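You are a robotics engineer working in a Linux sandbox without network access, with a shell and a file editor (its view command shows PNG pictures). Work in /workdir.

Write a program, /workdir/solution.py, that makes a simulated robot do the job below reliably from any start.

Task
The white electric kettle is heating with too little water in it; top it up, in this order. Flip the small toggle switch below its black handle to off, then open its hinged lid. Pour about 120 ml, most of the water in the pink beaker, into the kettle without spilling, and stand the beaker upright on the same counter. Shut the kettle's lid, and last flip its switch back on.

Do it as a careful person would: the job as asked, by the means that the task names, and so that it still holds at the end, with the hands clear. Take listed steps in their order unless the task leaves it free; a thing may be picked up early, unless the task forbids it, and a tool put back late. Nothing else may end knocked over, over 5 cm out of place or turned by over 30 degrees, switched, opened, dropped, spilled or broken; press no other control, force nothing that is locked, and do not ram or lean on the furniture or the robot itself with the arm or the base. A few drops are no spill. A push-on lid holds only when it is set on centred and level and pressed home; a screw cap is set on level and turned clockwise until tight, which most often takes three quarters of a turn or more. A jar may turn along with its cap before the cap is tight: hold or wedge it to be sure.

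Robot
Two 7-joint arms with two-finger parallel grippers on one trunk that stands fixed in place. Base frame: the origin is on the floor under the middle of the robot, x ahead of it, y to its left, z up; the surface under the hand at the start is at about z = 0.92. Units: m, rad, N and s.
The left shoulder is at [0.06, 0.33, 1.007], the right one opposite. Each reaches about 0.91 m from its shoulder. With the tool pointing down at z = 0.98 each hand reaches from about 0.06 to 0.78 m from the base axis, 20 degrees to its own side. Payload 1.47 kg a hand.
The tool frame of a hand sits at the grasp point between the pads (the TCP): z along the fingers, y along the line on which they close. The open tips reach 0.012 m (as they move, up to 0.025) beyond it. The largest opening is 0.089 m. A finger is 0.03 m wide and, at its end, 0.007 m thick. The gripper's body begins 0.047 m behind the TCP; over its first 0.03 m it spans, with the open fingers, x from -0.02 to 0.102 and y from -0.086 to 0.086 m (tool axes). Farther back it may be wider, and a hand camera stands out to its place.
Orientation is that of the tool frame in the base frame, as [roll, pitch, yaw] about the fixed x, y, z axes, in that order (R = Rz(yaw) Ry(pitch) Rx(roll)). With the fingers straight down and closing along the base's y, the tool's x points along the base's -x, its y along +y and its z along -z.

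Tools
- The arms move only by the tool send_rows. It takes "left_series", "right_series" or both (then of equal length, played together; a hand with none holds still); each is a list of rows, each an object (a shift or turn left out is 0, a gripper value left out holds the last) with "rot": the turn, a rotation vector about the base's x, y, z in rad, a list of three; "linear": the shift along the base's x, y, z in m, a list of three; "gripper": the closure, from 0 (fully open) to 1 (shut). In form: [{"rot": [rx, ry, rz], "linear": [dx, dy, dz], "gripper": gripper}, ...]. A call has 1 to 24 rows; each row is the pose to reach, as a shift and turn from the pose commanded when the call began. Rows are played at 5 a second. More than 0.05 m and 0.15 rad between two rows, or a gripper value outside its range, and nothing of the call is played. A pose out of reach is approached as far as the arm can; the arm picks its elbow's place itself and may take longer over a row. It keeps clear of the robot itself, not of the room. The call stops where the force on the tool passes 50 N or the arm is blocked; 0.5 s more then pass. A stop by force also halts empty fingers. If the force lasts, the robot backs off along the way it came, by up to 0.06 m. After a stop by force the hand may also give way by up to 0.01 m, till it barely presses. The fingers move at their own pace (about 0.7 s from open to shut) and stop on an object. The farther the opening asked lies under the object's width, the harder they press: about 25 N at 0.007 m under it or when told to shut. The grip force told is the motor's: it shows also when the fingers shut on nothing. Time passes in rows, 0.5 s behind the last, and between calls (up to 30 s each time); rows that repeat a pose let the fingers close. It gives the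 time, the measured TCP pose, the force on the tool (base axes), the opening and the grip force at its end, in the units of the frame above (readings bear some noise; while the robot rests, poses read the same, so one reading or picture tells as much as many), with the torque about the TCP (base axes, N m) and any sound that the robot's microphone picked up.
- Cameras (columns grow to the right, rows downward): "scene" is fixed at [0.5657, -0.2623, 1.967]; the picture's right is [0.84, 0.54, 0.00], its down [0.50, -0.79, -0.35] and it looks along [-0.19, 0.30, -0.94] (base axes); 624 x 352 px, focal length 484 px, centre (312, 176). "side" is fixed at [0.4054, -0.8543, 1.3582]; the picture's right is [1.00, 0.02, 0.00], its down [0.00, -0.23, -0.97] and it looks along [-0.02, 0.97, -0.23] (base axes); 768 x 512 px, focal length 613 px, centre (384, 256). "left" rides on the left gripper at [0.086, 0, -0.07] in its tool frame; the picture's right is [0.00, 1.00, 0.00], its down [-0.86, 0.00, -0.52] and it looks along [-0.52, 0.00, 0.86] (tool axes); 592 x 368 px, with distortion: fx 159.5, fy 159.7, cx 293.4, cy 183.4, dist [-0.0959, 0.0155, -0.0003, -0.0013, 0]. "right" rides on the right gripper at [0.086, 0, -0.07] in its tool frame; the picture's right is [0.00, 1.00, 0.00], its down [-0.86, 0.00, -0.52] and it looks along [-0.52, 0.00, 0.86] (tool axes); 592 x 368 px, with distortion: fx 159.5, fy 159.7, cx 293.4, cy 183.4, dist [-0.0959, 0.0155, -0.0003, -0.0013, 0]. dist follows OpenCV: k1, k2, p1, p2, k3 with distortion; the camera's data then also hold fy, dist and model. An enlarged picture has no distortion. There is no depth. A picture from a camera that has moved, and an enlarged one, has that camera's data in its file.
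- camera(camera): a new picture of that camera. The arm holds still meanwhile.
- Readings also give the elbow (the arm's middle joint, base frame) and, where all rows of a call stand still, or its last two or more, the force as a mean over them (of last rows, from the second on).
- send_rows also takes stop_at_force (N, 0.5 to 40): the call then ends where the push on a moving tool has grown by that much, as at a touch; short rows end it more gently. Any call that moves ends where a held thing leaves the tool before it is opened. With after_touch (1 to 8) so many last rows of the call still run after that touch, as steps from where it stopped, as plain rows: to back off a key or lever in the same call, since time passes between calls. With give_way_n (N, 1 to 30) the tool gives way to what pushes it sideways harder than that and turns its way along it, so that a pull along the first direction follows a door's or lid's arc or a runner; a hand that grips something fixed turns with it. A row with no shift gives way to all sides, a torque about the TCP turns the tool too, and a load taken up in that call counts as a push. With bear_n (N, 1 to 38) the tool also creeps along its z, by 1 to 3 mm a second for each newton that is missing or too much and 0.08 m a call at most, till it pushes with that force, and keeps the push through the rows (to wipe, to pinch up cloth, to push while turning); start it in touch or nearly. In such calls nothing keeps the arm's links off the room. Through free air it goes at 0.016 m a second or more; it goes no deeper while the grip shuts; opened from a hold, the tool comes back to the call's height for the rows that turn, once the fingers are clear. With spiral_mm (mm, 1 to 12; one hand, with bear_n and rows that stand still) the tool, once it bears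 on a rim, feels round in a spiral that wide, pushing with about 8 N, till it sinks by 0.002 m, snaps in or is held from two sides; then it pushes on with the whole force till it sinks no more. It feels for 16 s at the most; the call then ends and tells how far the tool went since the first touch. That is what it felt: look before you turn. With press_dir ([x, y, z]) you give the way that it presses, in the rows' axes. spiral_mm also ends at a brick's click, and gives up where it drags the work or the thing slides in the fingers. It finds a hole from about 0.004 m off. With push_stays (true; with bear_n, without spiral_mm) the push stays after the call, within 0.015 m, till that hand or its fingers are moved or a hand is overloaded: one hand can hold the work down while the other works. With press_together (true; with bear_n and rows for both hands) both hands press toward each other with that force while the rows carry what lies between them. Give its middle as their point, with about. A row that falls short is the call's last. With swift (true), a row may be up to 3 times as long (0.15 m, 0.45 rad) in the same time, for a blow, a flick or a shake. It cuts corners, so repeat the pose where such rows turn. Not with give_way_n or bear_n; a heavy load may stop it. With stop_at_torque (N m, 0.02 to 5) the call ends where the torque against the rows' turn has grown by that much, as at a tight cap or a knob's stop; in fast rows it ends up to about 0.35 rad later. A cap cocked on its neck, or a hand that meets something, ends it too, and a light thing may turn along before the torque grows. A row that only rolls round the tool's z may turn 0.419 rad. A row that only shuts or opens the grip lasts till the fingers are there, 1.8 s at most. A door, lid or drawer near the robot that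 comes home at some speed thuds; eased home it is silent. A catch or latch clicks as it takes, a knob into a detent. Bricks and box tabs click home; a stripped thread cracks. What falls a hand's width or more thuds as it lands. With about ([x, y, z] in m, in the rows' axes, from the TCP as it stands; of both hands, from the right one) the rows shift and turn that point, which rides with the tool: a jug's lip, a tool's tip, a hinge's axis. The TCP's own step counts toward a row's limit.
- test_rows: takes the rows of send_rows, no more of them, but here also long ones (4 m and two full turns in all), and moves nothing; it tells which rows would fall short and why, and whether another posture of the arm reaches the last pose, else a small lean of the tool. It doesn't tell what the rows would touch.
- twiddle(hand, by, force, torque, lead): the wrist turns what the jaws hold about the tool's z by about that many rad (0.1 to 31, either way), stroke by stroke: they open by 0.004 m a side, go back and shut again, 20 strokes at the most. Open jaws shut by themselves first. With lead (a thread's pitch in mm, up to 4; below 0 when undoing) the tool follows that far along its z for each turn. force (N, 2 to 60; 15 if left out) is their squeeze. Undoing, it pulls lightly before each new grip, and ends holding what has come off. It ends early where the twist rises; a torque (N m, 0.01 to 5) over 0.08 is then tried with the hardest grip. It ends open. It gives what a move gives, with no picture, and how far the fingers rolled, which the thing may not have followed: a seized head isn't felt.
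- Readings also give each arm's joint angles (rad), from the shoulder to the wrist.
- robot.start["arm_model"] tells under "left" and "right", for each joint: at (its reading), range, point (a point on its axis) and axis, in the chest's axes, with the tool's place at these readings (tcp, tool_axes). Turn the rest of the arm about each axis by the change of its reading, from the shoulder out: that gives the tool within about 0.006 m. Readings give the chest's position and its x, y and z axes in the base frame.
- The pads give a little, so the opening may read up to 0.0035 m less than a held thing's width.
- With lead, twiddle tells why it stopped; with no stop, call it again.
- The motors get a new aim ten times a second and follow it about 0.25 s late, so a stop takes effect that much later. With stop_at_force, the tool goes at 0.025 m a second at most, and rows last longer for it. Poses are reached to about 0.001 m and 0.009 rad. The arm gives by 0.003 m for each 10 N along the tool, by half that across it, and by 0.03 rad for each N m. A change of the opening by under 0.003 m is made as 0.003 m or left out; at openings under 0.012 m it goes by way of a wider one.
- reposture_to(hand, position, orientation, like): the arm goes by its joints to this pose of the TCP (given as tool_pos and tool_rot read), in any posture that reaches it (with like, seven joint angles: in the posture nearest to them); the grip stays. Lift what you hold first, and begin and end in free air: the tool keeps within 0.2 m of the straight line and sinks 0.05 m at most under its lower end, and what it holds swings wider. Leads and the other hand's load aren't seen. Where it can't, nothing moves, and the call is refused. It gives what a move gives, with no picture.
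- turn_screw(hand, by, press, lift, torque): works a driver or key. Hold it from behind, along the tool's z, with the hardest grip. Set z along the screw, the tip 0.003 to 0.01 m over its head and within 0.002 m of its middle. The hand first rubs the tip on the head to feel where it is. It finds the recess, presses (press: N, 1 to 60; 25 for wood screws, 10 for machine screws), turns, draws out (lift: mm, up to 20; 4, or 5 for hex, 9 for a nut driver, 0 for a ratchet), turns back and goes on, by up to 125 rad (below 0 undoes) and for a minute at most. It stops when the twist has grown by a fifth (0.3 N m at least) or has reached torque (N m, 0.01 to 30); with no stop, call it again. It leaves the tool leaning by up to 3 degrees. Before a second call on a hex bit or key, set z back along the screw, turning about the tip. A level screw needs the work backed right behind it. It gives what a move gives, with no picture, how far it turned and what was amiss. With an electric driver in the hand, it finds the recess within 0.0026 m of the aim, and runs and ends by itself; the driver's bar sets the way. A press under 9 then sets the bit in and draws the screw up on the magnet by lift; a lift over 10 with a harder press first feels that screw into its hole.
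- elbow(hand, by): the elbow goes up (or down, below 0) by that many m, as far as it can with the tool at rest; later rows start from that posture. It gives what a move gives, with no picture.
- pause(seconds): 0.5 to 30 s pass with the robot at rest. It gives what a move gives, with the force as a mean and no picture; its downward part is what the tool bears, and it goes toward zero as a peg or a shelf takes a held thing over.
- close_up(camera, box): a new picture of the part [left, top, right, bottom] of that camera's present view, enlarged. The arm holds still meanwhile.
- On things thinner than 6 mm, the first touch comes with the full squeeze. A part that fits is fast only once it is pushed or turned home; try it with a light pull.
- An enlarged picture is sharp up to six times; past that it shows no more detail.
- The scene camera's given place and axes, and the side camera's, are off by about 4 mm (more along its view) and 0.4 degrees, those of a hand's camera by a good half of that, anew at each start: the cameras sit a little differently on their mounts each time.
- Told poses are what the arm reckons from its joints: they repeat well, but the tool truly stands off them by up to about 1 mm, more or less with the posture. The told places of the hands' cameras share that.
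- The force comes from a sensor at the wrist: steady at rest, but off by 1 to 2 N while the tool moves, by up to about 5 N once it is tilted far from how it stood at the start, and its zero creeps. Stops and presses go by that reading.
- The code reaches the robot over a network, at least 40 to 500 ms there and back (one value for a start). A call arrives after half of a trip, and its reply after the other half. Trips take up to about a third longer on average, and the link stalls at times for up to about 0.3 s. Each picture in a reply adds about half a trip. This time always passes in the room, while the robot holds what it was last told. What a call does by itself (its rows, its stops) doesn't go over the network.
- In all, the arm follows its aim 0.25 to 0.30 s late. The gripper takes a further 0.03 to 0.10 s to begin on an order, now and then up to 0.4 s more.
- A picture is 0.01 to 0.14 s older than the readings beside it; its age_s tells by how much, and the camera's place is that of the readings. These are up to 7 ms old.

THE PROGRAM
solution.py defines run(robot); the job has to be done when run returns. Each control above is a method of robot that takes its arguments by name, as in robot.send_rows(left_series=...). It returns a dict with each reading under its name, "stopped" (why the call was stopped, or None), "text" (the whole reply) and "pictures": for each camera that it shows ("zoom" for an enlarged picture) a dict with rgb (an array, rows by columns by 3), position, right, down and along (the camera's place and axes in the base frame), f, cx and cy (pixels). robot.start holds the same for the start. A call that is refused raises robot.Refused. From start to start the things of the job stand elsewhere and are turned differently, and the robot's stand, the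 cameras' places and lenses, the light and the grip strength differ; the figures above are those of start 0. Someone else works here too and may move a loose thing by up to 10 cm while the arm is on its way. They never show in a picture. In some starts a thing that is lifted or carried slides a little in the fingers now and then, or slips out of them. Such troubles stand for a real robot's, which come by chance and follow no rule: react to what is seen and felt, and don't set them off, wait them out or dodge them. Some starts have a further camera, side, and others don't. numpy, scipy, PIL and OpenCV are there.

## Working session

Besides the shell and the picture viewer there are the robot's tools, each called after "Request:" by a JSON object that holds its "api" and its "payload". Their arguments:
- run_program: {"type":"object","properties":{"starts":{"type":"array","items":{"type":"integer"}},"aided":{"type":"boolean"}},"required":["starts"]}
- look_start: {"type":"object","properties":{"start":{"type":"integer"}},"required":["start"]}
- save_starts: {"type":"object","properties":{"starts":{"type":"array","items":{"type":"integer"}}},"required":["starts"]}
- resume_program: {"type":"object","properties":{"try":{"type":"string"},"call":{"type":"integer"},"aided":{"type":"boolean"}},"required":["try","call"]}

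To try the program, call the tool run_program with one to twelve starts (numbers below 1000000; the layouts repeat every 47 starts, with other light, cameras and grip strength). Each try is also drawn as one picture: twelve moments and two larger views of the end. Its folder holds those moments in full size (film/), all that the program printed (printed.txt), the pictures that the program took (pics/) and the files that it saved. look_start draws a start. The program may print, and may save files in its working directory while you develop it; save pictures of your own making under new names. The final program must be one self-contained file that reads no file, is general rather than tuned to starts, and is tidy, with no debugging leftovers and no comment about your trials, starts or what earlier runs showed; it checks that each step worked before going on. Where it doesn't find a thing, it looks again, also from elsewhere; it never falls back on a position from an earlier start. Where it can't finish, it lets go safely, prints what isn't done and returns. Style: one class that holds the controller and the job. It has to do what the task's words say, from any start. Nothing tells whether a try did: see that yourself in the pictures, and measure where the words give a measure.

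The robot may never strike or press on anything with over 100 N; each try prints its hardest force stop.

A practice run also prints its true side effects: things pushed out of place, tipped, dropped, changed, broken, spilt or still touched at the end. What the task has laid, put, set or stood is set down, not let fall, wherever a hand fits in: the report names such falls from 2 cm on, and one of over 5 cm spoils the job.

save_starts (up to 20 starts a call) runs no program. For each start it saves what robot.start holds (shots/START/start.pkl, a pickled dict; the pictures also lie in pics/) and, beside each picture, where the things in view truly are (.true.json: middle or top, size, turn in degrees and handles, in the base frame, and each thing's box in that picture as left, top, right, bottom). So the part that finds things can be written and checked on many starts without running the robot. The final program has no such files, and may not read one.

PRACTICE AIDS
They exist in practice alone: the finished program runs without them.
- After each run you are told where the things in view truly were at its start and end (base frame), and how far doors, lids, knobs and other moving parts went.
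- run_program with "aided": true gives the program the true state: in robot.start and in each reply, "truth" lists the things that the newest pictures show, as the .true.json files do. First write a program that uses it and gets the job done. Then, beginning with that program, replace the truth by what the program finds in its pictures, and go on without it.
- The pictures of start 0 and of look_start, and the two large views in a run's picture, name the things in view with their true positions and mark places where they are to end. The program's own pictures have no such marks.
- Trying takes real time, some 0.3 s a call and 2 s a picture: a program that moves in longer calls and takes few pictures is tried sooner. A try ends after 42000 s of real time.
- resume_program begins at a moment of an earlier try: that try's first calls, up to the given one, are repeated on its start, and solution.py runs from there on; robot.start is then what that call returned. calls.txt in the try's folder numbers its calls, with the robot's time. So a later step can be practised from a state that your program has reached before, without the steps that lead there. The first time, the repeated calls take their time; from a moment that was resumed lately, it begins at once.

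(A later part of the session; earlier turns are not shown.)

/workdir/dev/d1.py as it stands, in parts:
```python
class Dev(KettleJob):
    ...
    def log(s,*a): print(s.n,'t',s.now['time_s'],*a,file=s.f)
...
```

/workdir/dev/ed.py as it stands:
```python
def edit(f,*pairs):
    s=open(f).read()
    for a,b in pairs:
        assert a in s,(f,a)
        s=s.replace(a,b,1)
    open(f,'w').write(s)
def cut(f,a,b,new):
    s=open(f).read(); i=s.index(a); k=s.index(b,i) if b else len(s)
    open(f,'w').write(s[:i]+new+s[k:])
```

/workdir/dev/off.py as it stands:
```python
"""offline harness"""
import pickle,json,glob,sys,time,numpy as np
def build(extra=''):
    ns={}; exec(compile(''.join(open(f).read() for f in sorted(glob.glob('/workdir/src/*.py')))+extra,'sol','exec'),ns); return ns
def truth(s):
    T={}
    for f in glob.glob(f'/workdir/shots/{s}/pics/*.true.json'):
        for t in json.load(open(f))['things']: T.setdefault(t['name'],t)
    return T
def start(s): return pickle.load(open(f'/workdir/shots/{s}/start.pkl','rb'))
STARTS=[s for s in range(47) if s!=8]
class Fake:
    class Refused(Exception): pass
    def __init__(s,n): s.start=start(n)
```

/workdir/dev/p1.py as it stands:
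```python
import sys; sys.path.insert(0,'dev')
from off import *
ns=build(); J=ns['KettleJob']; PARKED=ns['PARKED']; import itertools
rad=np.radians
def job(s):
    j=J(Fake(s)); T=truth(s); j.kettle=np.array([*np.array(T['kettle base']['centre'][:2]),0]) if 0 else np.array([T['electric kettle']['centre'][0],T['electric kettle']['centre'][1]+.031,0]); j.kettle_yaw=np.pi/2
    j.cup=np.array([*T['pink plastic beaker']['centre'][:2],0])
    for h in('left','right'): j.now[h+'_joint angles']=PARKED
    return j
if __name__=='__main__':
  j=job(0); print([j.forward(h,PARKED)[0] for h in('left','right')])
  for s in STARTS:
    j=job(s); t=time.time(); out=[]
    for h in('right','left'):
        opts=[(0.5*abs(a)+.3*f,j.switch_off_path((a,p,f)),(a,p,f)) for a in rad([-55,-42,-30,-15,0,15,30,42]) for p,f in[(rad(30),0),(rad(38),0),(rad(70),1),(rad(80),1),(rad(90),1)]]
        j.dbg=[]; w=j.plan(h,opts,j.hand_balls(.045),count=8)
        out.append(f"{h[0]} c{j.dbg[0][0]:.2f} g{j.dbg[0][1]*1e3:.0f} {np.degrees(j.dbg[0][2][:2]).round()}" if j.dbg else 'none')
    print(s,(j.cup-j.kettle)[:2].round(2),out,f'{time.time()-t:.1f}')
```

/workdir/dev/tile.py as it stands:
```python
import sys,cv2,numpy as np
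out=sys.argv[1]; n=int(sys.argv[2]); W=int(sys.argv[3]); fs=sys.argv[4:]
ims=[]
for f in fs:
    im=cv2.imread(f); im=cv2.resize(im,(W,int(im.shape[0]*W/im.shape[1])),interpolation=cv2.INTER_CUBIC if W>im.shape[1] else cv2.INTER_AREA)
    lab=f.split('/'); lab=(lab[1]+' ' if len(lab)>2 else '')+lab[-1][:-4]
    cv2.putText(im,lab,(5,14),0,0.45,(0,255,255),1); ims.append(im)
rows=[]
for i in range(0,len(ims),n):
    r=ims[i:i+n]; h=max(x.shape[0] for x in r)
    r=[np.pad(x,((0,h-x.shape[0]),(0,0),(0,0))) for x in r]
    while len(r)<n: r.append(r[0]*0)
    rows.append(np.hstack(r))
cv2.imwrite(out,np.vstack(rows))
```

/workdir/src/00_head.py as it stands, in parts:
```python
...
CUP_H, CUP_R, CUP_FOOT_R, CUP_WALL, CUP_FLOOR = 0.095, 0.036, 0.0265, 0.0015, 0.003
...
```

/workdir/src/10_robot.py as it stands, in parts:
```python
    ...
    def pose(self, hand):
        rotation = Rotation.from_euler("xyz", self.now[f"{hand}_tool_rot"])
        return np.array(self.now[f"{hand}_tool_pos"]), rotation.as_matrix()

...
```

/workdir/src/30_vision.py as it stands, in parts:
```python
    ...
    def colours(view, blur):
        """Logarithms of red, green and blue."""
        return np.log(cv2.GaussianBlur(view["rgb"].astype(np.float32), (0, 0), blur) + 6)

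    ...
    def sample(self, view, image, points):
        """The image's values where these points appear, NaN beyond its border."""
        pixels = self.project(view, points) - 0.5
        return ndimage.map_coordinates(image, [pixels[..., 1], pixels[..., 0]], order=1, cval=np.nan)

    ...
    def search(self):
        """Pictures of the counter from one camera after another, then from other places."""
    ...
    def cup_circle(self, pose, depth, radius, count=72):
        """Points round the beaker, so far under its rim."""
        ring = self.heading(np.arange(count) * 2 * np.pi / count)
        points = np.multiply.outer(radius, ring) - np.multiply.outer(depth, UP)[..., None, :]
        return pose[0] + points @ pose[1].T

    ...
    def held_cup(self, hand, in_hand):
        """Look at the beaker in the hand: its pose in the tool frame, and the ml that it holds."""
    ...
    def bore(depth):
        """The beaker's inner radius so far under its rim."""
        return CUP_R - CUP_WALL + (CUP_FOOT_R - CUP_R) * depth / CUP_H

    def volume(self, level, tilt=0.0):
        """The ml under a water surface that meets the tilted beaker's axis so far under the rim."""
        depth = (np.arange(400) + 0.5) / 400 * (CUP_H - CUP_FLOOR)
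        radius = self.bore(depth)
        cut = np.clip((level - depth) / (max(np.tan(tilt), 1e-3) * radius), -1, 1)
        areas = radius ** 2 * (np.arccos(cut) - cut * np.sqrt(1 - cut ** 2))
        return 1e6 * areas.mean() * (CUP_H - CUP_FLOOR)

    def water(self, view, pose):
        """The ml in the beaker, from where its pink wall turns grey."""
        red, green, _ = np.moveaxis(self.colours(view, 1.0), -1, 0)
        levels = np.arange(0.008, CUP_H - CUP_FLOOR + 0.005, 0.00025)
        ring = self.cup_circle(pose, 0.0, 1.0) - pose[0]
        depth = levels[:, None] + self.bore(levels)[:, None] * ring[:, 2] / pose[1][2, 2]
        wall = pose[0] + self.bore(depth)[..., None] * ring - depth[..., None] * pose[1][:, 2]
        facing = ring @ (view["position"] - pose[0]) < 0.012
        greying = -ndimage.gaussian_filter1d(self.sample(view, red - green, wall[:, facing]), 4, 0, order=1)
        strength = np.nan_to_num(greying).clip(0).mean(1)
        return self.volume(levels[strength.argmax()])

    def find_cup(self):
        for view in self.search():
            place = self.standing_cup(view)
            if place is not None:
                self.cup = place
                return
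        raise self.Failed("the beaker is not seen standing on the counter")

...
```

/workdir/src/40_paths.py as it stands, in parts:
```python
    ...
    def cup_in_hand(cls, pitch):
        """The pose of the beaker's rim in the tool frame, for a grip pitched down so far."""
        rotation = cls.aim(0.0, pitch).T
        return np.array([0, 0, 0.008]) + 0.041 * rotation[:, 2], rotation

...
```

Request:
{"api": "run_program", "payload": {"starts": [145,945,1745,2545,3346,4146,4947,5748,6551,7352], "aided": true}}

```text
start 145: the program ran to its end; ended at 220 s after 108 calls; force stops 0; side effects: none; picture: runs/024_start145/film.png
truly, at the start (base frame, m): electric kettle switch middle [0.614, 0.013, 0.949], turned to 14.0 degrees (shut 0.0, open 14.0); electric kettle lid middle [0.711, 0.065, 1.135], turned to -0.0 degrees (shut 0.0, open 82.0); pink plastic beaker middle [0.508, -0.162, 0.968], turned -160.0 degrees; electric kettle middle [0.71, 0.037, 1.034], turned -90.0 degrees; street counter top [0.45, 0.2, 0.92], turned 90.0 degrees; bread roll middle [0.451, 0.095, 0.944]; bread roll middle [0.446, 0.168, 0.944]; enamel plate middle [0.45, 0.13, 0.929], turned 90.0 degrees
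truly, at the end (base frame, m): electric kettle switch middle [0.618, 0.007, 0.949], turned to 14.0 degrees (shut 0.0, open 14.0); electric kettle lid middle [0.712, 0.063, 1.135], turned to -0.0 degrees (shut 0.0, open 82.0); pink plastic beaker middle [0.492, -0.169, 0.968], turned -162.0 degrees; electric kettle middle [0.712, 0.035, 1.034], turned -87.0 degrees; street counter top [0.45, 0.2, 0.92], turned 90.0 degrees
truly, parts that move: electric kettle switch turns from 0 (shut) to 14 (open) degrees: 14 at the start, -0 to 14 on the way, 14 at the end; electric kettle lid turns from 0 (shut) to 82 (open) degrees: -0 at the start, -0 to 82 on the way, -0 at the end; lowest louvre of the street window turns from 0 (shut) to 70 (open) degrees: 35 at the start, 35 to 35 on the way, 35 at the end; second louvre of the street window turns from 0 (shut) to 70 (open) degrees: 35 at the start, 35 to 35 on the way, 35 at the end; sandwich press switch turns from -7 (shut) to 7 (open) degrees: -7 at the start, -7 to -7 on the way, -7 at the end; third street counter drawer slides from 0 (shut) to 370 (open) mm: 0 at the start, 0 to 0 on the way, 0 at the end; coffee maker switch turns from 0 (shut) to 44 (open) degrees: -0 at the start, -0 to -0 on the way, -0 at the end; sandwich press lid turns from 0 (shut) to 100 (open) degrees: -0 at the start, -0 to -0 on the way, -0 at the end
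off 33.7
Done: 124 ml poured.

start 945: the program ran to its end; ended at 240 s after 113 calls; force stops 0; side effects: none; picture: runs/024_start945/film.png
truly, at the start (base frame, m): electric kettle switch middle [0.564, 0.063, 0.949], turned to 14.0 degrees (shut 0.0, open 14.0); electric kettle lid middle [0.661, 0.115, 1.135], turned to -0.0 degrees (shut 0.0, open 82.0); pink plastic beaker middle [0.362, -0.259, 0.968], turned 9.0 degrees; electric kettle middle [0.66, 0.087, 1.034], turned -90.0 degrees; street counter top [0.4, 0.25, 0.92], turned 90.0 degrees; bread roll middle [0.401, 0.145, 0.944]; bread roll middle [0.396, 0.218, 0.944]; enamel plate middle [0.4, 0.18, 0.929], turned 90.0 degrees
truly, at the end (base frame, m): electric kettle switch middle [0.566, 0.059, 0.949], turned to 14.0 degrees (shut 0.0, open 14.0); electric kettle lid middle [0.661, 0.114, 1.135], turned to -0.0 degrees (shut 0.0, open 82.0); pink plastic beaker middle [0.377, -0.251, 0.968], turned 10.0 degrees; electric kettle middle [0.661, 0.086, 1.034], turned -88.0 degrees; street counter top [0.4, 0.25, 0.92], turned 90.0 degrees
truly, parts that move: electric kettle switch turns from 0 (shut) to 14 (open) degrees: 14 at the start, 0 to 14 on the way, 14 at the end; electric kettle lid turns from 0 (shut) to 82 (open) degrees: -0 at the start, -0 to 82 on the way, -0 at the end; lowest louvre of the street window turns from 0 (shut) to 70 (open) degrees: 35 at the start, 35 to 35 on the way, 35 at the end; second louvre of the street window turns from 0 (shut) to 70 (open) degrees: 35 at the start, 35 to 35 on the way, 35 at the end; sandwich press switch turns from -7 (shut) to 7 (open) degrees: -7 at the start, -7 to -7 on the way, -7 at the end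; coffee maker switch turns from 0 (shut) to 44 (open) degrees: -0 at the start, -0 to -0 on the way, -0 at the end; third street counter drawer slides from 0 (shut) to 370 (open) mm: 0 at the start, 0 to 0 on the way, 0 at the end; sandwich press lid turns from 0 (shut) to 100 (open) degrees: -0 at the start, -0 to -0 on the way, -0 at the end
off 37.8
Done: 121 ml poured.

start 1745: the program ran to its end; ended at 232 s after 106 calls; force stops 0; side effects: none; picture: runs/024_start1745/film.png
truly, at the start (base frame, m): electric kettle switch middle [0.564, 0.063, 0.949], turned to 14.0 degrees (shut 0.0, open 14.0); electric kettle lid middle [0.661, 0.115, 1.135], turned to -0.0 degrees (shut 0.0, open 82.0); pink plastic beaker middle [0.406, -0.117, 0.968], turned 167.0 degrees; electric kettle middle [0.66, 0.087, 1.034], turned -90.0 degrees; street counter top [0.4, 0.25, 0.92], turned 90.0 degrees; bread roll middle [0.401, 0.145, 0.944]; bread roll middle [0.396, 0.218, 0.944]; enamel plate middle [0.4, 0.18, 0.929], turned 90.0 degrees
truly, at the end (base frame, m): electric kettle switch middle [0.566, 0.059, 0.949], turned to 14.0 degrees (shut 0.0, open 14.0); electric kettle lid middle [0.66, 0.114, 1.135], turned to -0.0 degrees (shut 0.0, open 82.0); pink plastic beaker middle [0.408, -0.116, 0.968], turned 158.0 degrees; electric kettle middle [0.661, 0.086, 1.034], turned -88.0 degrees; street counter top [0.4, 0.25, 0.92], turned 90.0 degrees
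truly, parts that move: electric kettle switch turns from 0 (shut) to 14 (open) degrees: 14 at the start, -0 to 14 on the way, 14 at the end; electric kettle lid turns from 0 (shut) to 82 (open) degrees: -0 at the start, -0 to 81.8 on the way, -0 at the end; lowest louvre of the street window turns from 0 (shut) to 70 (open) degrees: 35 at the start, 35 to 35 on the way, 35 at the end; second louvre of the street window turns from 0 (shut) to 70 (open) degrees: 35 at the start, 35 to 35 on the way, 35 at the end; sandwich press switch turns from -7 (shut) to 7 (open) degrees: -7 at the start, -7 to -7 on the way, -7 at the end; coffee maker switch turns from 0 (shut) to 44 (open) degrees: -0 at the start, -0 to -0 on the way, -0 at the end; third street counter drawer slides from 0 (shut) to 370 (open) mm: 0 at the start, 0 to 0 on the way, 0 at the end; sandwich press lid turns from 0 (shut) to 100 (open) degrees: -0 at the start, -0 to -0 on the way, -0 at the end
off 36.2
Done: 123 ml poured.

start 2545: the program ran to its end; ended at 221 s after 113 calls; force stops 0; side effects: none; picture: runs/024_start2545/film.png
truly, at the start (base frame, m): electric kettle switch middle [0.564, 0.013, 0.949], turned to 14.0 degrees (shut 0.0, open 14.0); electric kettle lid middle [0.661, 0.065, 1.135], turned to -0.0 degrees (shut 0.0, open 82.0); pink plastic beaker middle [0.321, -0.119, 0.968], turned 89.0 degrees; electric kettle middle [0.66, 0.037, 1.034], turned -90.0 degrees; street counter top [0.4, 0.2, 0.92], turned 90.0 degrees; bread roll middle [0.396, 0.168, 0.944]; bread roll middle [0.401, 0.095, 0.944]; enamel plate middle [0.4, 0.13, 0.929], turned 90.0 degrees
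truly, at the end (base frame, m): electric kettle switch middle [0.565, 0.011, 0.949], turned to 14.0 degrees (shut 0.0, open 14.0); electric kettle lid middle [0.661, 0.063, 1.135], turned to -0.0 degrees (shut 0.0, open 82.0); pink plastic beaker middle [0.357, -0.12, 0.968], turned 92.0 degrees; electric kettle middle [0.661, 0.035, 1.034], turned -89.0 degrees; street counter top [0.4, 0.2, 0.92], turned 90.0 degrees
truly, parts that move: electric kettle switch turns from 0 (shut) to 14 (open) degrees: 14 at the start, -0 to 14 on the way, 14 at the end; electric kettle lid turns from 0 (shut) to 82 (open) degrees: -0 at the start, -0 to 82 on the way, -0 at the end; sandwich press switch turns from -7 (shut) to 7 (open) degrees: -7 at the start, -7 to -7 on the way, -7 at the end; lowest louvre of the street window turns from 0 (shut) to 70 (open) degrees: 35 at the start, 35 to 35 on the way, 35 at the end; second louvre of the street window turns from 0 (shut) to 70 (open) degrees: 35 at the start, 35 to 35 on the way, 35 at the end; coffee maker switch turns from 0 (shut) to 44 (open) degrees: -0 at the start, -0 to -0 on the way, -0 at the end; third street counter drawer slides from 0 (shut) to 370 (open) mm: 0 at the start, 0 to 0 on the way, 0 at the end; sandwich press lid turns from 0 (shut) to 100 (open) degrees: -0 at the start, -0 to -0 on the way, -0 at the end
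off 34.0
Done: 118 ml poured.

start 3346: the program ran to its end; ended at 218 s after 107 calls; force stops 0; side effects: none; picture: runs/024_start3346/film.png
truly, at the start (base frame, m): electric kettle switch middle [0.614, 0.063, 0.949], turned to 14.0 degrees (shut 0.0, open 14.0); electric kettle lid middle [0.711, 0.115, 1.135], turned to -0.0 degrees (shut 0.0, open 82.0); pink plastic beaker middle [0.5, -0.155, 0.968], turned 21.0 degrees; electric kettle middle [0.71, 0.087, 1.034], turned -90.0 degrees; street counter top [0.45, 0.25, 0.92], turned 90.0 degrees; bread roll middle [0.451, 0.145, 0.944]; bread roll middle [0.446, 0.218, 0.944]; enamel plate middle [0.45, 0.18, 0.929], turned 90.0 degrees
truly, at the end (base frame, m): electric kettle switch middle [0.615, 0.062, 0.949], turned to 14.0 degrees (shut 0.0, open 14.0); electric kettle lid middle [0.71, 0.115, 1.135], turned to -0.0 degrees (shut 0.0, open 82.0); pink plastic beaker middle [0.488, -0.154, 0.968], turned 22.0 degrees; electric kettle middle [0.71, 0.087, 1.034], turned -89.0 degrees; street counter top [0.45, 0.25, 0.92], turned 90.0 degrees
truly, parts that move: electric kettle switch turns from 0 (shut) to 14 (open) degrees: 14 at the start, -0 to 14 on the way, 14 at the end; electric kettle lid turns from 0 (shut) to 82 (open) degrees: -0 at the start, -0 to 82 on the way, -0 at the end; lowest louvre of the street window turns from 0 (shut) to 70 (open) degrees: 35 at the start, 35 to 35 on the way, 35 at the end; second louvre of the street window turns from 0 (shut) to 70 (open) degrees: 35 at the start, 35 to 35 on the way, 35 at the end; sandwich press switch turns from -7 (shut) to 7 (open) degrees: -7 at the start, -7 to -7 on the way, -7 at the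 end; coffee maker switch turns from 0 (shut) to 44 (open) degrees: -0 at the start, -0 to -0 on the way, -0 at the end; third street counter drawer slides from 0 (shut) to 370 (open) mm: 0 at the start, 0 to 0 on the way, 0 at the end; sandwich press lid turns from 0 (shut) to 100 (open) degrees: -0 at the start, -0 to -0 on the way, -0 at the end
off 34.1
Done: 123 ml poured.

start 4146: the program ran to its end; ended at 220 s after 112 calls; force stops 0; side effects: none; picture: runs/024_start4146/film.png
truly, at the start (base frame, m): electric kettle switch middle [0.564, 0.013, 0.949], turned to 14.0 degrees (shut 0.0, open 14.0); electric kettle lid middle [0.661, 0.065, 1.135], turned to -0.0 degrees (shut 0.0, open 82.0); pink plastic beaker middle [0.465, -0.237, 0.968], turned 126.0 degrees; electric kettle middle [0.66, 0.037, 1.034], turned -90.0 degrees; street counter top [0.4, 0.2, 0.92], turned 90.0 degrees; bread roll middle [0.396, 0.168, 0.944]; bread roll middle [0.401, 0.095, 0.944]; enamel plate middle [0.4, 0.13, 0.929], turned 90.0 degrees
truly, at the end (base frame, m): electric kettle switch middle [0.569, 0.007, 0.949], turned to 14.0 degrees (shut 0.0, open 14.0); electric kettle lid middle [0.663, 0.063, 1.135], turned to -0.0 degrees (shut 0.0, open 82.0); pink plastic beaker middle [0.44, -0.24, 0.968], turned 126.0 degrees; electric kettle middle [0.663, 0.035, 1.034], turned -87.0 degrees; street counter top [0.4, 0.2, 0.92], turned 90.0 degrees
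truly, parts that move: electric kettle switch turns from 0 (shut) to 14 (open) degrees: 14 at the start, -0 to 14 on the way, 14 at the end; electric kettle lid turns from 0 (shut) to 82 (open) degrees: -0 at the start, -0 to 81.8 on the way, -0 at the end; sandwich press switch turns from -7 (shut) to 7 (open) degrees: -7 at the start, -7 to -7 on the way, -7 at the end; lowest louvre of the street window turns from 0 (shut) to 70 (open) degrees: 35 at the start, 35 to 35 on the way, 35 at the end; second louvre of the street window turns from 0 (shut) to 70 (open) degrees: 35 at the start, 35 to 35 on the way, 35 at the end; coffee maker switch turns from 0 (shut) to 44 (open) degrees: -0 at the start, -0 to -0 on the way, -0 at the end; third street counter drawer slides from 0 (shut) to 370 (open) mm: 0 at the start, 0 to 0 on the way, 0 at the end; sandwich press lid turns from 0 (shut) to 100 (open) degrees: -0 at the start, -0 to -0 on the way, -0 at the end
off 31.6
Done: 121 ml poured.

start 4947: the program ran to its end; ended at 212 s after 109 calls; force stops 0; side effects: none; picture: runs/024_start4947/film.png
truly, at the start (base frame, m): electric kettle switch middle [0.564, 0.013, 0.949], turned to 14.0 degrees (shut 0.0, open 14.0); electric kettle lid middle [0.661, 0.065, 1.135], turned to -0.0 degrees (shut 0.0, open 82.0); pink plastic beaker middle [0.382, -0.133, 0.968], turned -114.0 degrees; electric kettle middle [0.66, 0.037, 1.034], turned -90.0 degrees; street counter top [0.4, 0.2, 0.92], turned 90.0 degrees; bread roll middle [0.396, 0.168, 0.944]; bread roll middle [0.401, 0.095, 0.944]; enamel plate middle [0.4, 0.13, 0.929], turned 90.0 degrees
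truly, at the end (base frame, m): electric kettle switch middle [0.565, 0.012, 0.949], turned to 14.0 degrees (shut 0.0, open 14.0); electric kettle lid middle [0.661, 0.064, 1.135], turned to -0.0 degrees (shut 0.0, open 82.0); pink plastic beaker middle [0.384, -0.129, 0.968], turned -116.0 degrees; electric kettle middle [0.661, 0.036, 1.034], turned -90.0 degrees; street counter top [0.4, 0.2, 0.92], turned 90.0 degrees
truly, parts that move: electric kettle switch turns from 0 (shut) to 14 (open) degrees: 14 at the start, 0 to 14 on the way, 14 at the end; electric kettle lid turns from 0 (shut) to 82 (open) degrees: -0 at the start, -0 to 81.9 on the way, -0 at the end; sandwich press switch turns from -7 (shut) to 7 (open) degrees: -7 at the start, -7 to -7 on the way, -7 at the end; lowest louvre of the street window turns from 0 (shut) to 70 (open) degrees: 35 at the start, 35 to 35 on the way, 35 at the end; second louvre of the street window turns from 0 (shut) to 70 (open) degrees: 35 at the start, 35 to 35 on the way, 35 at the end; coffee maker switch turns from 0 (shut) to 44 (open) degrees: -0 at the start, -0 to -0 on the way, -0 at the end; third street counter drawer slides from 0 (shut) to 370 (open) mm: 0 at the start, 0 to 0 on the way, 0 at the end; sandwich press lid turns from 0 (shut) to 100 (open) degrees: -0 at the start, -0 to -0 on the way, -0 at the end
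off 33.2
Done: 122 ml poured.

start 5748: the program ran to its end; ended at 249 s after 111 calls; force stops 0; side effects: none; picture: runs/024_start5748/film.png
truly, at the start (base frame, m): electric kettle switch middle [0.564, 0.013, 0.949], turned to 14.0 degrees (shut 0.0, open 14.0); electric kettle lid middle [0.661, 0.065, 1.135], turned to -0.0 degrees (shut 0.0, open 82.0); pink plastic beaker middle [0.343, -0.181, 0.968], turned -168.0 degrees; electric kettle middle [0.66, 0.037, 1.034], turned -90.0 degrees; street counter top [0.4, 0.2, 0.92], turned 90.0 degrees; bread roll middle [0.401, 0.095, 0.944]; bread roll middle [0.396, 0.168, 0.944]; enamel plate middle [0.4, 0.13, 0.929], turned 90.0 degrees
truly, at the end (base frame, m): electric kettle switch middle [0.567, 0.01, 0.949], turned to 14.0 degrees (shut 0.0, open 14.0); electric kettle lid middle [0.661, 0.065, 1.135], turned to -0.0 degrees (shut 0.0, open 82.0); pink plastic beaker middle [0.357, -0.183, 0.968], turned -167.0 degrees; electric kettle middle [0.661, 0.036, 1.034], turned -88.0 degrees; street counter top [0.4, 0.2, 0.92], turned 90.0 degrees
truly, parts that move: electric kettle switch turns from 0 (shut) to 14 (open) degrees: 14 at the start, -0 to 14 on the way, 14 at the end; electric kettle lid turns from 0 (shut) to 82 (open) degrees: -0 at the start, -0 to 81.9 on the way, -0 at the end; sandwich press switch turns from -7 (shut) to 7 (open) degrees: -7 at the start, -7 to -7 on the way, -7 at the end; third street counter drawer slides from 0 (shut) to 370 (open) mm: 0 at the start, 0 to 0 on the way, 0 at the end; coffee maker switch turns from 0 (shut) to 44 (open) degrees: -0 at the start, -0 to -0 on the way, -0 at the end; sandwich press lid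 turns from 0 (shut) to 100 (open) degrees: -0 at the start, -0 to -0 on the way, -0 at the end; fourth street counter drawer slides from 0 (shut) to 370 (open) mm: 0 at the start, 0 to 0 on the way, 0 at the end
off 42.7
Done: 141 ml poured.

start 6551: the program ran to its end; ended at 225 s after 113 calls; force stops 0; side effects: none; picture: runs/024_start6551/film.png
truly, at the start (base frame, m): electric kettle switch middle [0.564, -0.037, 0.949], turned to 14.0 degrees (shut 0.0, open 14.0); electric kettle lid middle [0.661, 0.015, 1.135], turned to -0.0 degrees (shut 0.0, open 82.0); pink plastic beaker middle [0.487, -0.263, 0.968], turned -89.0 degrees; electric kettle middle [0.66, -0.013, 1.034], turned -90.0 degrees; street counter top [0.4, 0.15, 0.92], turned 90.0 degrees; bread roll middle [0.396, 0.118, 0.944]; bread roll middle [0.401, 0.045, 0.944]; enamel plate middle [0.4, 0.08, 0.929], turned 90.0 degrees
truly, at the end (base frame, m): electric kettle switch middle [0.566, -0.041, 0.949], turned to 14.0 degrees (shut 0.0, open 14.0); electric kettle lid middle [0.661, 0.013, 1.135], turned to -0.0 degrees (shut 0.0, open 82.0); pink plastic beaker middle [0.442, -0.272, 0.968], turned -153.0 degrees; electric kettle middle [0.661, -0.015, 1.034], turned -88.0 degrees; street counter top [0.4, 0.15, 0.92], turned 90.0 degrees
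truly, parts that move: electric kettle switch turns from 0 (shut) to 14 (open) degrees: 14 at the start, -0 to 14 on the way, 14 at the end; electric kettle lid turns from 0 (shut) to 82 (open) degrees: -0 at the start, -0 to 81.8 on the way, -0 at the end; sandwich press switch turns from -7 (shut) to 7 (open) degrees: -7 at the start, -7 to -7 on the way, -7 at the end; lowest louvre of the street window turns from 0 (shut) to 70 (open) degrees: 35 at the start, 35 to 35 on the way, 35 at the end; second louvre of the street window turns from 0 (shut) to 70 (open) degrees: 35 at the start, 35 to 35 on the way, 35 at the end; coffee maker switch turns from 0 (shut) to 44 (open) degrees: -0 at the start, -0 to -0 on the way, -0 at the end; third street counter drawer slides from 0 (shut) to 370 (open) mm: 0 at the start, 0 to 0 on the way, 0 at the end; sandwich press lid turns from 0 (shut) to 100 (open) degrees: -0 at the start, -0 to -0 on the way, -0 at the end
off 36.5
Done: 114 ml poured.

start 7352: the program ran to its end; ended at 265 s after 110 calls; force stops 0; side effects: none; picture: runs/024_start7352/film.png
truly, at the start (base frame, m): electric kettle switch middle [0.564, 0.013, 0.949], turned to 14.0 degrees (shut 0.0, open 14.0); electric kettle lid middle [0.661, 0.065, 1.135], turned to -0.0 degrees (shut 0.0, open 82.0); pink plastic beaker middle [0.38, -0.234, 0.968], turned -15.0 degrees; electric kettle middle [0.66, 0.037, 1.034], turned -90.0 degrees; street counter top [0.4, 0.2, 0.92], turned 90.0 degrees; bread roll middle [0.396, 0.168, 0.944]; bread roll middle [0.401, 0.095, 0.944]; enamel plate middle [0.4, 0.13, 0.929], turned 90.0 degrees
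truly, at the end (base frame, m): electric kettle switch middle [0.566, 0.009, 0.949], turned to 14.0 degrees (shut 0.0, open 14.0); electric kettle lid middle [0.661, 0.063, 1.135], turned to -0.0 degrees (shut 0.0, open 82.0); pink plastic beaker middle [0.381, -0.242, 0.968], turned -16.0 degrees; electric kettle middle [0.661, 0.035, 1.034], turned -88.0 degrees; street counter top [0.4, 0.2, 0.92], turned 90.0 degrees
truly, parts that move: electric kettle switch turns from 0 (shut) to 14 (open) degrees: 14 at the start, -0 to 14 on the way, 14 at the end; electric kettle lid turns from 0 (shut) to 82 (open) degrees: -0 at the start, -0 to 81.9 on the way, -0 at the end; lowest louvre of the street window turns from 0 (shut) to 70 (open) degrees: 35 at the start, 35 to 35 on the way, 35 at the end; second louvre of the street window turns from 0 (shut) to 70 (open) degrees: 35 at the start, 35 to 35 on the way, 35 at the end; sandwich press switch turns from -7 (shut) to 7 (open) degrees: -7 at the start, -7 to -7 on the way, -7 at the end; coffee maker switch turns from 0 (shut) to 44 (open) degrees: -0 at the start, -0 to -0 on the way, -0 at the end; third street counter drawer slides from 0 (shut) to 370 (open) mm: 0 at the start, 0 to 0 on the way, 0 at the end; sandwich press lid turns from 0 (shut) to 100 (open) degrees: -0 at the start, -0 to -0 on the way, -0 at the end
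off 41.0
Done: 120 ml poured.
```

```bash
cd /workdir; ls runs/024_start5748; grep -E "check_cup|pour |STOP|OFF|REFUSED" runs/024_start5748/log.txt | cut -c1-200; head -22 runs/024_start5748/calls.txt | tr '\n' ';'; echo; head -22 runs/024_start7352/calls.txt | tr '\n' ';'; echo;  head -19 runs/022_start11/calls.txt | tr '\n' ';'; echo; for d in runs/024_*; do echo $d $(grep check_cup $d/log.txt | awk '{print $NF}') OFF $(grep -c OFF $d/log.txt) REF $(grep -c REFUSED $d/log.txt); done
```

```text
calls.txt
film
film.png
log.txt
pics
printed.txt
solution.py
57 t 119.4 check_cup [ 0.0352 -0.0018 -0.0038] [ 0.9272 -0.0055 -0.3746] 154.5
61 t 129.2 check_cup [ 0.0372 -0.0023 -0.0021] [ 0.9408  0.0138 -0.3386] 153.8
64 t 135.0 check_cup [ 0.0373 -0.0021 -0.0023] [ 0.9413  0.0123 -0.3374] 153.8
67 t 147.8 pour l None [0.6793, 0.1318, 1.208] F [-0.1, 0.1, -0.9] w 0.062 K [0.661, 0.038] -90.0 0 lid 81.9 sw 0.0 cup [0.681, 0.124, 1.2] 1
69 t 150.2 check_cup [ 0.0372 -0.0019 -0.0021] [ 0.9276  0.0056 -0.3735] 12.8
72 t 158.7 check_cup [ 0.037  -0.002  -0.0027] [ 0.9451 -0.0012 -0.3267] 25.7
74 t 166.3 STOP send_rows stopped in row 22 (left hand): the force on the tool changed by as much as was asked; the commanded pose now lies on the row's line, as far along as the tool got
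1 3.7 s reposture_to;2 4.1 s camera;3 7.8 s reposture_to;4 10.5 s reposture_to;5 10.9 s close_up;6 13.4 s reposture_to;7 13.8 s close_up;8 14.5 s camera;9 17.2 s reposture_to;10 17.6 s camera;11 18.2 s camera;12 20.1 s send_rows;13 23.0 s send_rows;14 25.1 s send_rows;15 26.5 s send_rows;16 29.4 s send_rows;17 32.2 s send_rows;18 35.1 s send_rows;19 36.2 s send_rows;20 39.3 s reposture_to;21 39.7 s close_up;22 42.7 s reposture_to;
1 3.8 s reposture_to;2 4.2 s camera;3 7.9 s reposture_to;4 10.7 s reposture_to;5 11.1 s close_up;6 13.8 s reposture_to;7 14.2 s close_up;8 15.0 s camera;9 17.7 s reposture_to;10 18.1 s camera;11 18.8 s camera;12 20.9 s send_rows;13 23.9 s send_rows;14 26.0 s send_rows;15 29.0 s send_rows;16 31.2 s send_rows;17 34.2 s send_rows;18 37.3 s reposture_to;19 37.8 s close_up;20 41.0 s reposture_to;21 43.4 s send_rows;22 46.4 s reposture_to;
1 3.6 s reposture_to;2 3.8 s camera;3 7.1 s reposture_to;4 9.5 s reposture_to;5 9.7 s close_up;6 11.8 s reposture_to;7 12.0 s close_up;8 12.5 s camera;9 12.7 s camera;10 14.9 s reposture_to;11 15.0 s camera;12 15.3 s camera;13 15.7 s camera;14 15.9 s camera;15 17.7 s send_rows;16 20.4 s send_rows;17 22.2 s send_rows;18 24.9 s send_rows;19 26.6 s send_rows;
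runs/024_start145 153.8 153.8 153.8 29.8 31.4 OFF 0 REF 0
runs/024_start1745 154.5 153.8 153.8 30.8 31.4 OFF 2 REF 0
runs/024_start2545 152.3 153.8 153.8 35.5 32.4 OFF 1 REF 0
runs/024_start3346 154.5 154.5 153.8 31.4 33.6 OFF 0 REF 0
runs/024_start4146 153.8 153.8 153.8 32.4 33.6 OFF 0 REF 0
runs/024_start4947 154.5 153.8 153.8 31.4 30.3 OFF 1 REF 1
runs/024_start5748 154.5 153.8 153.8 12.8 25.7 OFF 0 REF 0
runs/024_start6551 153.0 153.8 153.0 39.2 37.1 OFF 1 REF 0
runs/024_start7352 153.8 153.8 153.8 33.6 34.4 OFF 0 REF 0
runs/024_start945 153.8 154.5 153.8 32.9 32.4 OFF 0 REF 1
```

```bash
cd /workdir; ls runs/024_start5748/pics | grep zoom | grep png | tr '\n' ' '; cd runs/024_start5748/pics; python3 ../../../dev/tile.py /tmp/a.png 4 400 $(ls 05[7-9]_zoom.png 06*_zoom.png 07[0-3]_zoom.png | tail -4)
```

```text
006_zoom.png 008_zoom.png 025_zoom.png 055_zoom.png 063_zoom.png 065_zoom.png 068_zoom.png 071_zoom.png 076_zoom.png 080_zoom.png 087_zoom.png 091_zoom.png 121_zoom.png 135_zoom.png ls: cannot access '05[7-9]_zoom.png': No such file or directory
```

View /tmp/a.png

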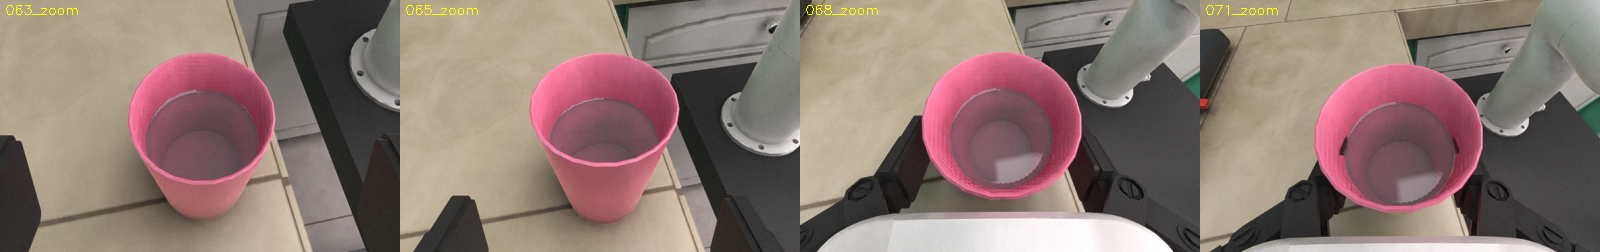

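```bash
cd /workdir/runs/024_start5748/pics; python3 ../../../dev/tile.py /tmp/a.png 3 520 080_zoom.png 087_zoom.png 091_zoom.png
```

```text
(no output)
```

View /tmp/a.png

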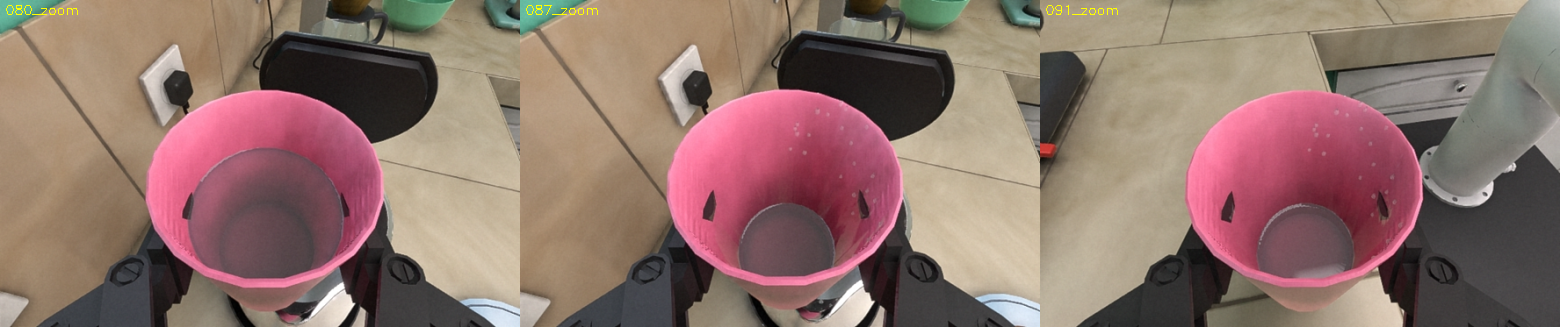

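```bash
cd /workdir; cat runs/024_start5748/pics/087_zoom.json | head -c 700; echo; cat > dev/w.py <<'E'
import sys,re; sys.path.insert(0,'dev')
from p1 import *
from PIL import Image
from scipy import ndimage
UP=ns['UP']; CUP_H=ns['CUP_H']; CUP_FLOOR=ns['CUP_FLOOR']
def load(f):
    d=json.load(open(f[:-4]+'.json')); d=d.get('camera_data',d)
    v={k:(np.array(x) if isinstance(x,list) else x) for k,x in d.items()}; v['rgb']=np.array(Image.open(f).convert('RGB')); return v
def water2(self,view,pose):
    red, green, _ = np.moveaxis(self.colours(view, 1.0), -1, 0)
    levels = np.arange(0.008, CUP_H - CUP_FLOOR + 0.005, 0.00025)
    ring = self.cup_circle(pose, 0.0, 1.0) - pose[0]
    ring = ring[ring @ (view["position"] - pose[0]) < 0.012]
    depth = levels[:, None] + self.bore(levels)[:, None] * ring[:, 2] / pose[1][2, 2]
    wall = pose[0] + self.bore(depth)[..., None] * ring - depth[..., None] * pose[1][:, 2]
    best=[]
    for lean in itertools.product(np.arange(-.05,.051,.01),repeat=2):
        greying = -ndimage.gaussian_filter1d(self.sample(view, red - green, wall+depth[...,None]*[*lean,0]), 4, 0, order=1)
        strength = np.nan_to_num(greying).clip(0).mean(1)
        best.append((strength.max(),levels[strength.argmax()],lean))
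    b=max(best); return self.volume(b[1]),b[2]
if __name__=='__main__':
  j=job(0)
  for d in sorted(glob.glob('runs/024_*')):
    L=[l for l in open(d+'/log.txt') if 'check_cup' in l]
    ih=[np.array(list(map(float,re.findall(r'-?\d+\.\d*',l.split('check_cup')[1])))) for l in L]
    l0=load(d+'/pics/000_left.png'); c=j.colours(l0,1.0); cast=np.median(c-c[...,1:2],axis=(0,1))
    zs=sorted(glob.glob(d+'/pics/*_zoom.png'))[-7:-2]; out=[]
    for f,h in zip(zs,ih):
        v=dict(load(f),cast=cast); cam=j.cameras['left']
        R=np.column_stack([v[a] for a in ns['AXES']])@np.column_stack([cam[a] for a in ns['AXES']]).T; p=v['position']-R@cam['position']
        j.pose=lambda hand:(p,R); j.look=lambda *a:v; got=[]
        j.water=lambda view,pose:(J.water(j,view,pose),*water2(j,view,pose))
        g=j.cup_in_hand(np.arcsin(-h[5])); t=time.time()
        _,w=j.held_cup('left',(h[:3],g[1])); out.append(f'{w[0]:.0f}>{w[1]:.0f}({w[2][0]*100:.0f},{w[2][1]*100:.0f})')
    print(d[9:],*out,round(time.time()-t,2))
E
python3 dev/w.py
```

```text
{"position": [0.6705, 0.1692, 1.3118], "right": [-0.9605, -0.2783, 0.0074], "down": [-0.22, 0.7425, -0.6328], "along": [0.1705, -0.6094, -0.7743], "f": 296.7, "cx": 307.8, "cy": 164.8, "age_s": 0.039}
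start145 154>153(0,-1) 154>153(0,-1) 154>153(0,-1) 29>32(-1,1) 31>29(0,-1) 0.19
start1745 154>153(1,-2) 154>154(0,0) 154>154(0,0) 31>34(-1,1) 32>32(-1,0) 0.18
start2545 152>152(1,-1) 154>154(0,0) 154>153(0,-1) 36>32(0,-1) 32>30(0,-1) 0.19
start3346 154>154(0,-1) 154>155(-1,1) 154>153(0,-1) 31>35(-1,1) 34>34(-1,0) 0.18
start4146 154>153(-1,-1) 154>153(0,-1) 154>153(0,-1) 32>32(0,0) 34>31(0,-1) 0.19
start4947 154>153(1,-2) 154>155(0,1) 154>155(0,1) 31>34(-1,1) 30>28(0,-1) 0.2
start5748 154>156(1,2) 154>156(-1,2) 154>155(-1,2) 13>26(-1,5) 28>25(0,-1) 0.21
start6551 153>152(1,0) 153>152(0,-1) 153>152(0,-1) 39>36(0,-1) 38>32(0,-2) 0.2
start7352 154>152(0,-2) 154>154(0,0) 154>153(0,-1) 34>31(0,-1) 34>32(0,-1) 0.19
start945 154>154(1,-1) 154>154(0,0) 154>154(0,0) 33>30(0,-1) 32>33(1,0) 0.17
```

```bash
cd /workdir; cat > dev/t.py <<'E'
import sys,re; sys.path.insert(0,'dev')
from ed import *
cut('src/30_vision.py','    def water(','    def find_cup','''    def water(self, view, pose):
        """The ml in the beaker, from the ring at which its pink wall turns grey."""
        red, green, _ = np.moveaxis(self.colours(view, 1.0), -1, 0)
        pink, levels = red - green, np.arange(0.008, CUP_H - CUP_FLOOR + 0.005, 0.00025)
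        ring = self.cup_circle(pose, 0.0, 1.0) - pose[0]
        ring = ring[ring @ (view["position"] - pose[0]) < 0.012]
        depth = levels[:, None] + self.bore(levels)[:, None] * ring[:, 2] / pose[1][2, 2]
        rings = pose[0] + self.bore(depth)[..., None] * ring
        found = []
        for lean in itertools.product(np.linspace(-0.05, 0.05, 11), repeat=2):
            wall = self.sample(view, pink, rings - depth[..., None] * (pose[1][:, 2] + [*lean, 0]))
            greying = np.nan_to_num(-ndimage.gaussian_filter1d(wall, 4, 0, order=1)).clip(0).mean(1)
            found.append((greying.max(), levels[greying.argmax()]))
        return self.volume(max(found)[1])

''')
E
python3 dev/t.py; cat src/*.py dev/d1.py > solution.py; sed -i 's/,\*water2(j,view,pose))/,0,(0,0))/' dev/w.py; python3 dev/w.py | head -7 | cut -c1-90; python3 - <<'E'
import glob,re,sys; sys.path.insert(0,'dev')
from off import *
for d in sorted(glob.glob('runs/01[7-9]_*')+glob.glob('runs/02[0-24]_*')):
    s=int(d.split('start')[1]); f=d+'/log.txt' if '024' in d else d+'/printed.txt'
    if s%47==8: continue
    c0=np.array(truth(s%47)['pink plastic beaker']['centre'][:2])
    L=[l for l in open(f) if 'cup [' in l]; k=[i for i,l in enumerate(L) if re.search(r'w 0\.06',l)]
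    if not k: continue
    c=np.array(eval(re.search(r'cup (\[.*?\])',L[k[0]]).group(1))[:2])
    if np.linalg.norm(c-c0)>.006: print(d,c0,c)
print('side absent in',[s for s in range(50) if s!=8 and 'side' not in start(s)['pictures']])
print([d[5:] for d in sorted(glob.glob('runs/02[24]_*')) if not glob.glob(d+'/pics/000_side.png')])
E
```

```text
start145 153>0(0,0) 153>0(0,0) 153>0(0,0) 32>0(0,0) 29>0(0,0) 0.16
start1745 153>0(0,0) 154>0(0,0) 154>0(0,0) 34>0(0,0) 32>0(0,0) 0.16
start2545 152>0(0,0) 154>0(0,0) 153>0(0,0) 32>0(0,0) 30>0(0,0) 0.17
start3346 154>0(0,0) 155>0(0,0) 153>0(0,0) 35>0(0,0) 34>0(0,0) 0.16
start4146 153>0(0,0) 153>0(0,0) 153>0(0,0) 32>0(0,0) 31>0(0,0) 0.16
start4947 153>0(0,0) 155>0(0,0) 155>0(0,0) 34>0(0,0) 28>0(0,0) 0.17
start5748 156>0(0,0) 156>0(0,0) 155>0(0,0) 26>0(0,0) 25>0(0,0) 0.2
side absent in []
[]
```

```bash
cd /workdir; cat > dev/t.py <<'E'
import sys,re; sys.path.insert(0,'dev')
from w import *
j=job(0); rng=np.random.default_rng(0)
from collections import Counter
res={}
for d in sorted(glob.glob('runs/024_*'))[:6]:
    L=[l for l in open(d+'/log.txt') if 'check_cup' in l]
    ih=[np.array(list(map(float,re.findall(r'-?\d+\.\d*',l.split('check_cup')[1])))) for l in L]
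    l0=load(d+'/pics/000_left.png'); c=j.colours(l0,1.0); cast=np.median(c-c[...,1:2],axis=(0,1))
    zs=sorted(glob.glob(d+'/pics/*_zoom.png'))[-7:-2]
    for f,h in list(zip(zs,ih))[::2]:
        v=dict(load(f),cast=cast); cam=j.cameras['left']
        R=np.column_stack([v[a] for a in ns['AXES']])@np.column_stack([cam[a] for a in ns['AXES']]).T; p=v['position']-R@cam['position']
        j.pose=lambda hand:(p,R); j.look=lambda *a:v; j.water=lambda *a:0
        for dz,dt in (.015,0),(.03,0),(.045,0),(0,.2),(0,-.2),(.02,.3),(.02,-.3):
            g=j.cup_in_hand(np.arcsin(-h[5])+dt)
            try: got=j.held_cup('left',(h[:3]+dz*h[3:6],g[1]))[0]; e=(round(np.linalg.norm(got[0]-h[:3])*1e3),round(np.degrees(np.linalg.norm(got[1][:,2]-h[3:6]))))
            except J.Failed: e='x'
            res.setdefault((dz,dt),[]).append(e)
for k,v in res.items(): print(k,*v)
E
python3 dev/t.py
```

```text
(0.015, 0) (5, 0) (5, 0) (6, 0) (3, 0) (3, 0) (3, 0) (4, 0) (5, 0) (4, 0) (2, 0) (2, 0) (3, 0) (5, 0) (6, 0) (5, 0) (4, 0) (4, 0) (4, 0)
(0.03, 0) (5, 0) (5, 0) (6, 0) (3, 0) (3, 0) (3, 0) (4, 0) (5, 0) (4, 0) (2, 0) (2, 0) (3, 0) (5, 0) (6, 0) (5, 0) (4, 0) (4, 0) (4, 0)
(0.045, 0) (5, 0) (5, 0) (6, 0) (3, 0) (3, 0) (3, 0) (4, 0) (5, 0) (4, 0) (2, 0) (2, 0) (3, 0) (5, 0) (6, 0) (5, 0) (4, 0) (4, 0) (4, 0)
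(0, 0.2) (5, 1) (5, 1) (5, 1) (3, 1) (3, 1) (3, 1) (4, 3) (5, 3) (4, 2) (2, 2) (2, 2) (3, 2) (5, 1) (6, 1) (5, 1) (4, 2) (4, 1) (4, 1)
(0, -0.2) (5, 1) (5, 1) (6, 1) x (3, 1) (3, 1) (5, 2) x (5, 2) (2, 2) (2, 2) (3, 1) (5, 1) (5, 8) (5, 1) (4, 1) (4, 7) (4, 7)
(0.02, 0.3) (5, 2) (5, 2) (5, 2) (3, 2) (3, 2) (3, 2) (2, 8) (4, 5) (3, 5) (2, 3) (2, 3) (3, 3) (5, 2) (6, 2) (5, 2) (4, 2) (4, 2) (4, 2)
(0.02, -0.3) (5, 2) (5, 1) (6, 2) (3, 9) (3, 2) (3, 2) (5, 12) (5, 12) x (2, 2) (2, 9) (3, 9) (5, 2) (6, 8) (5, 2) (4, 7) (4, 7) (4, 7)
```

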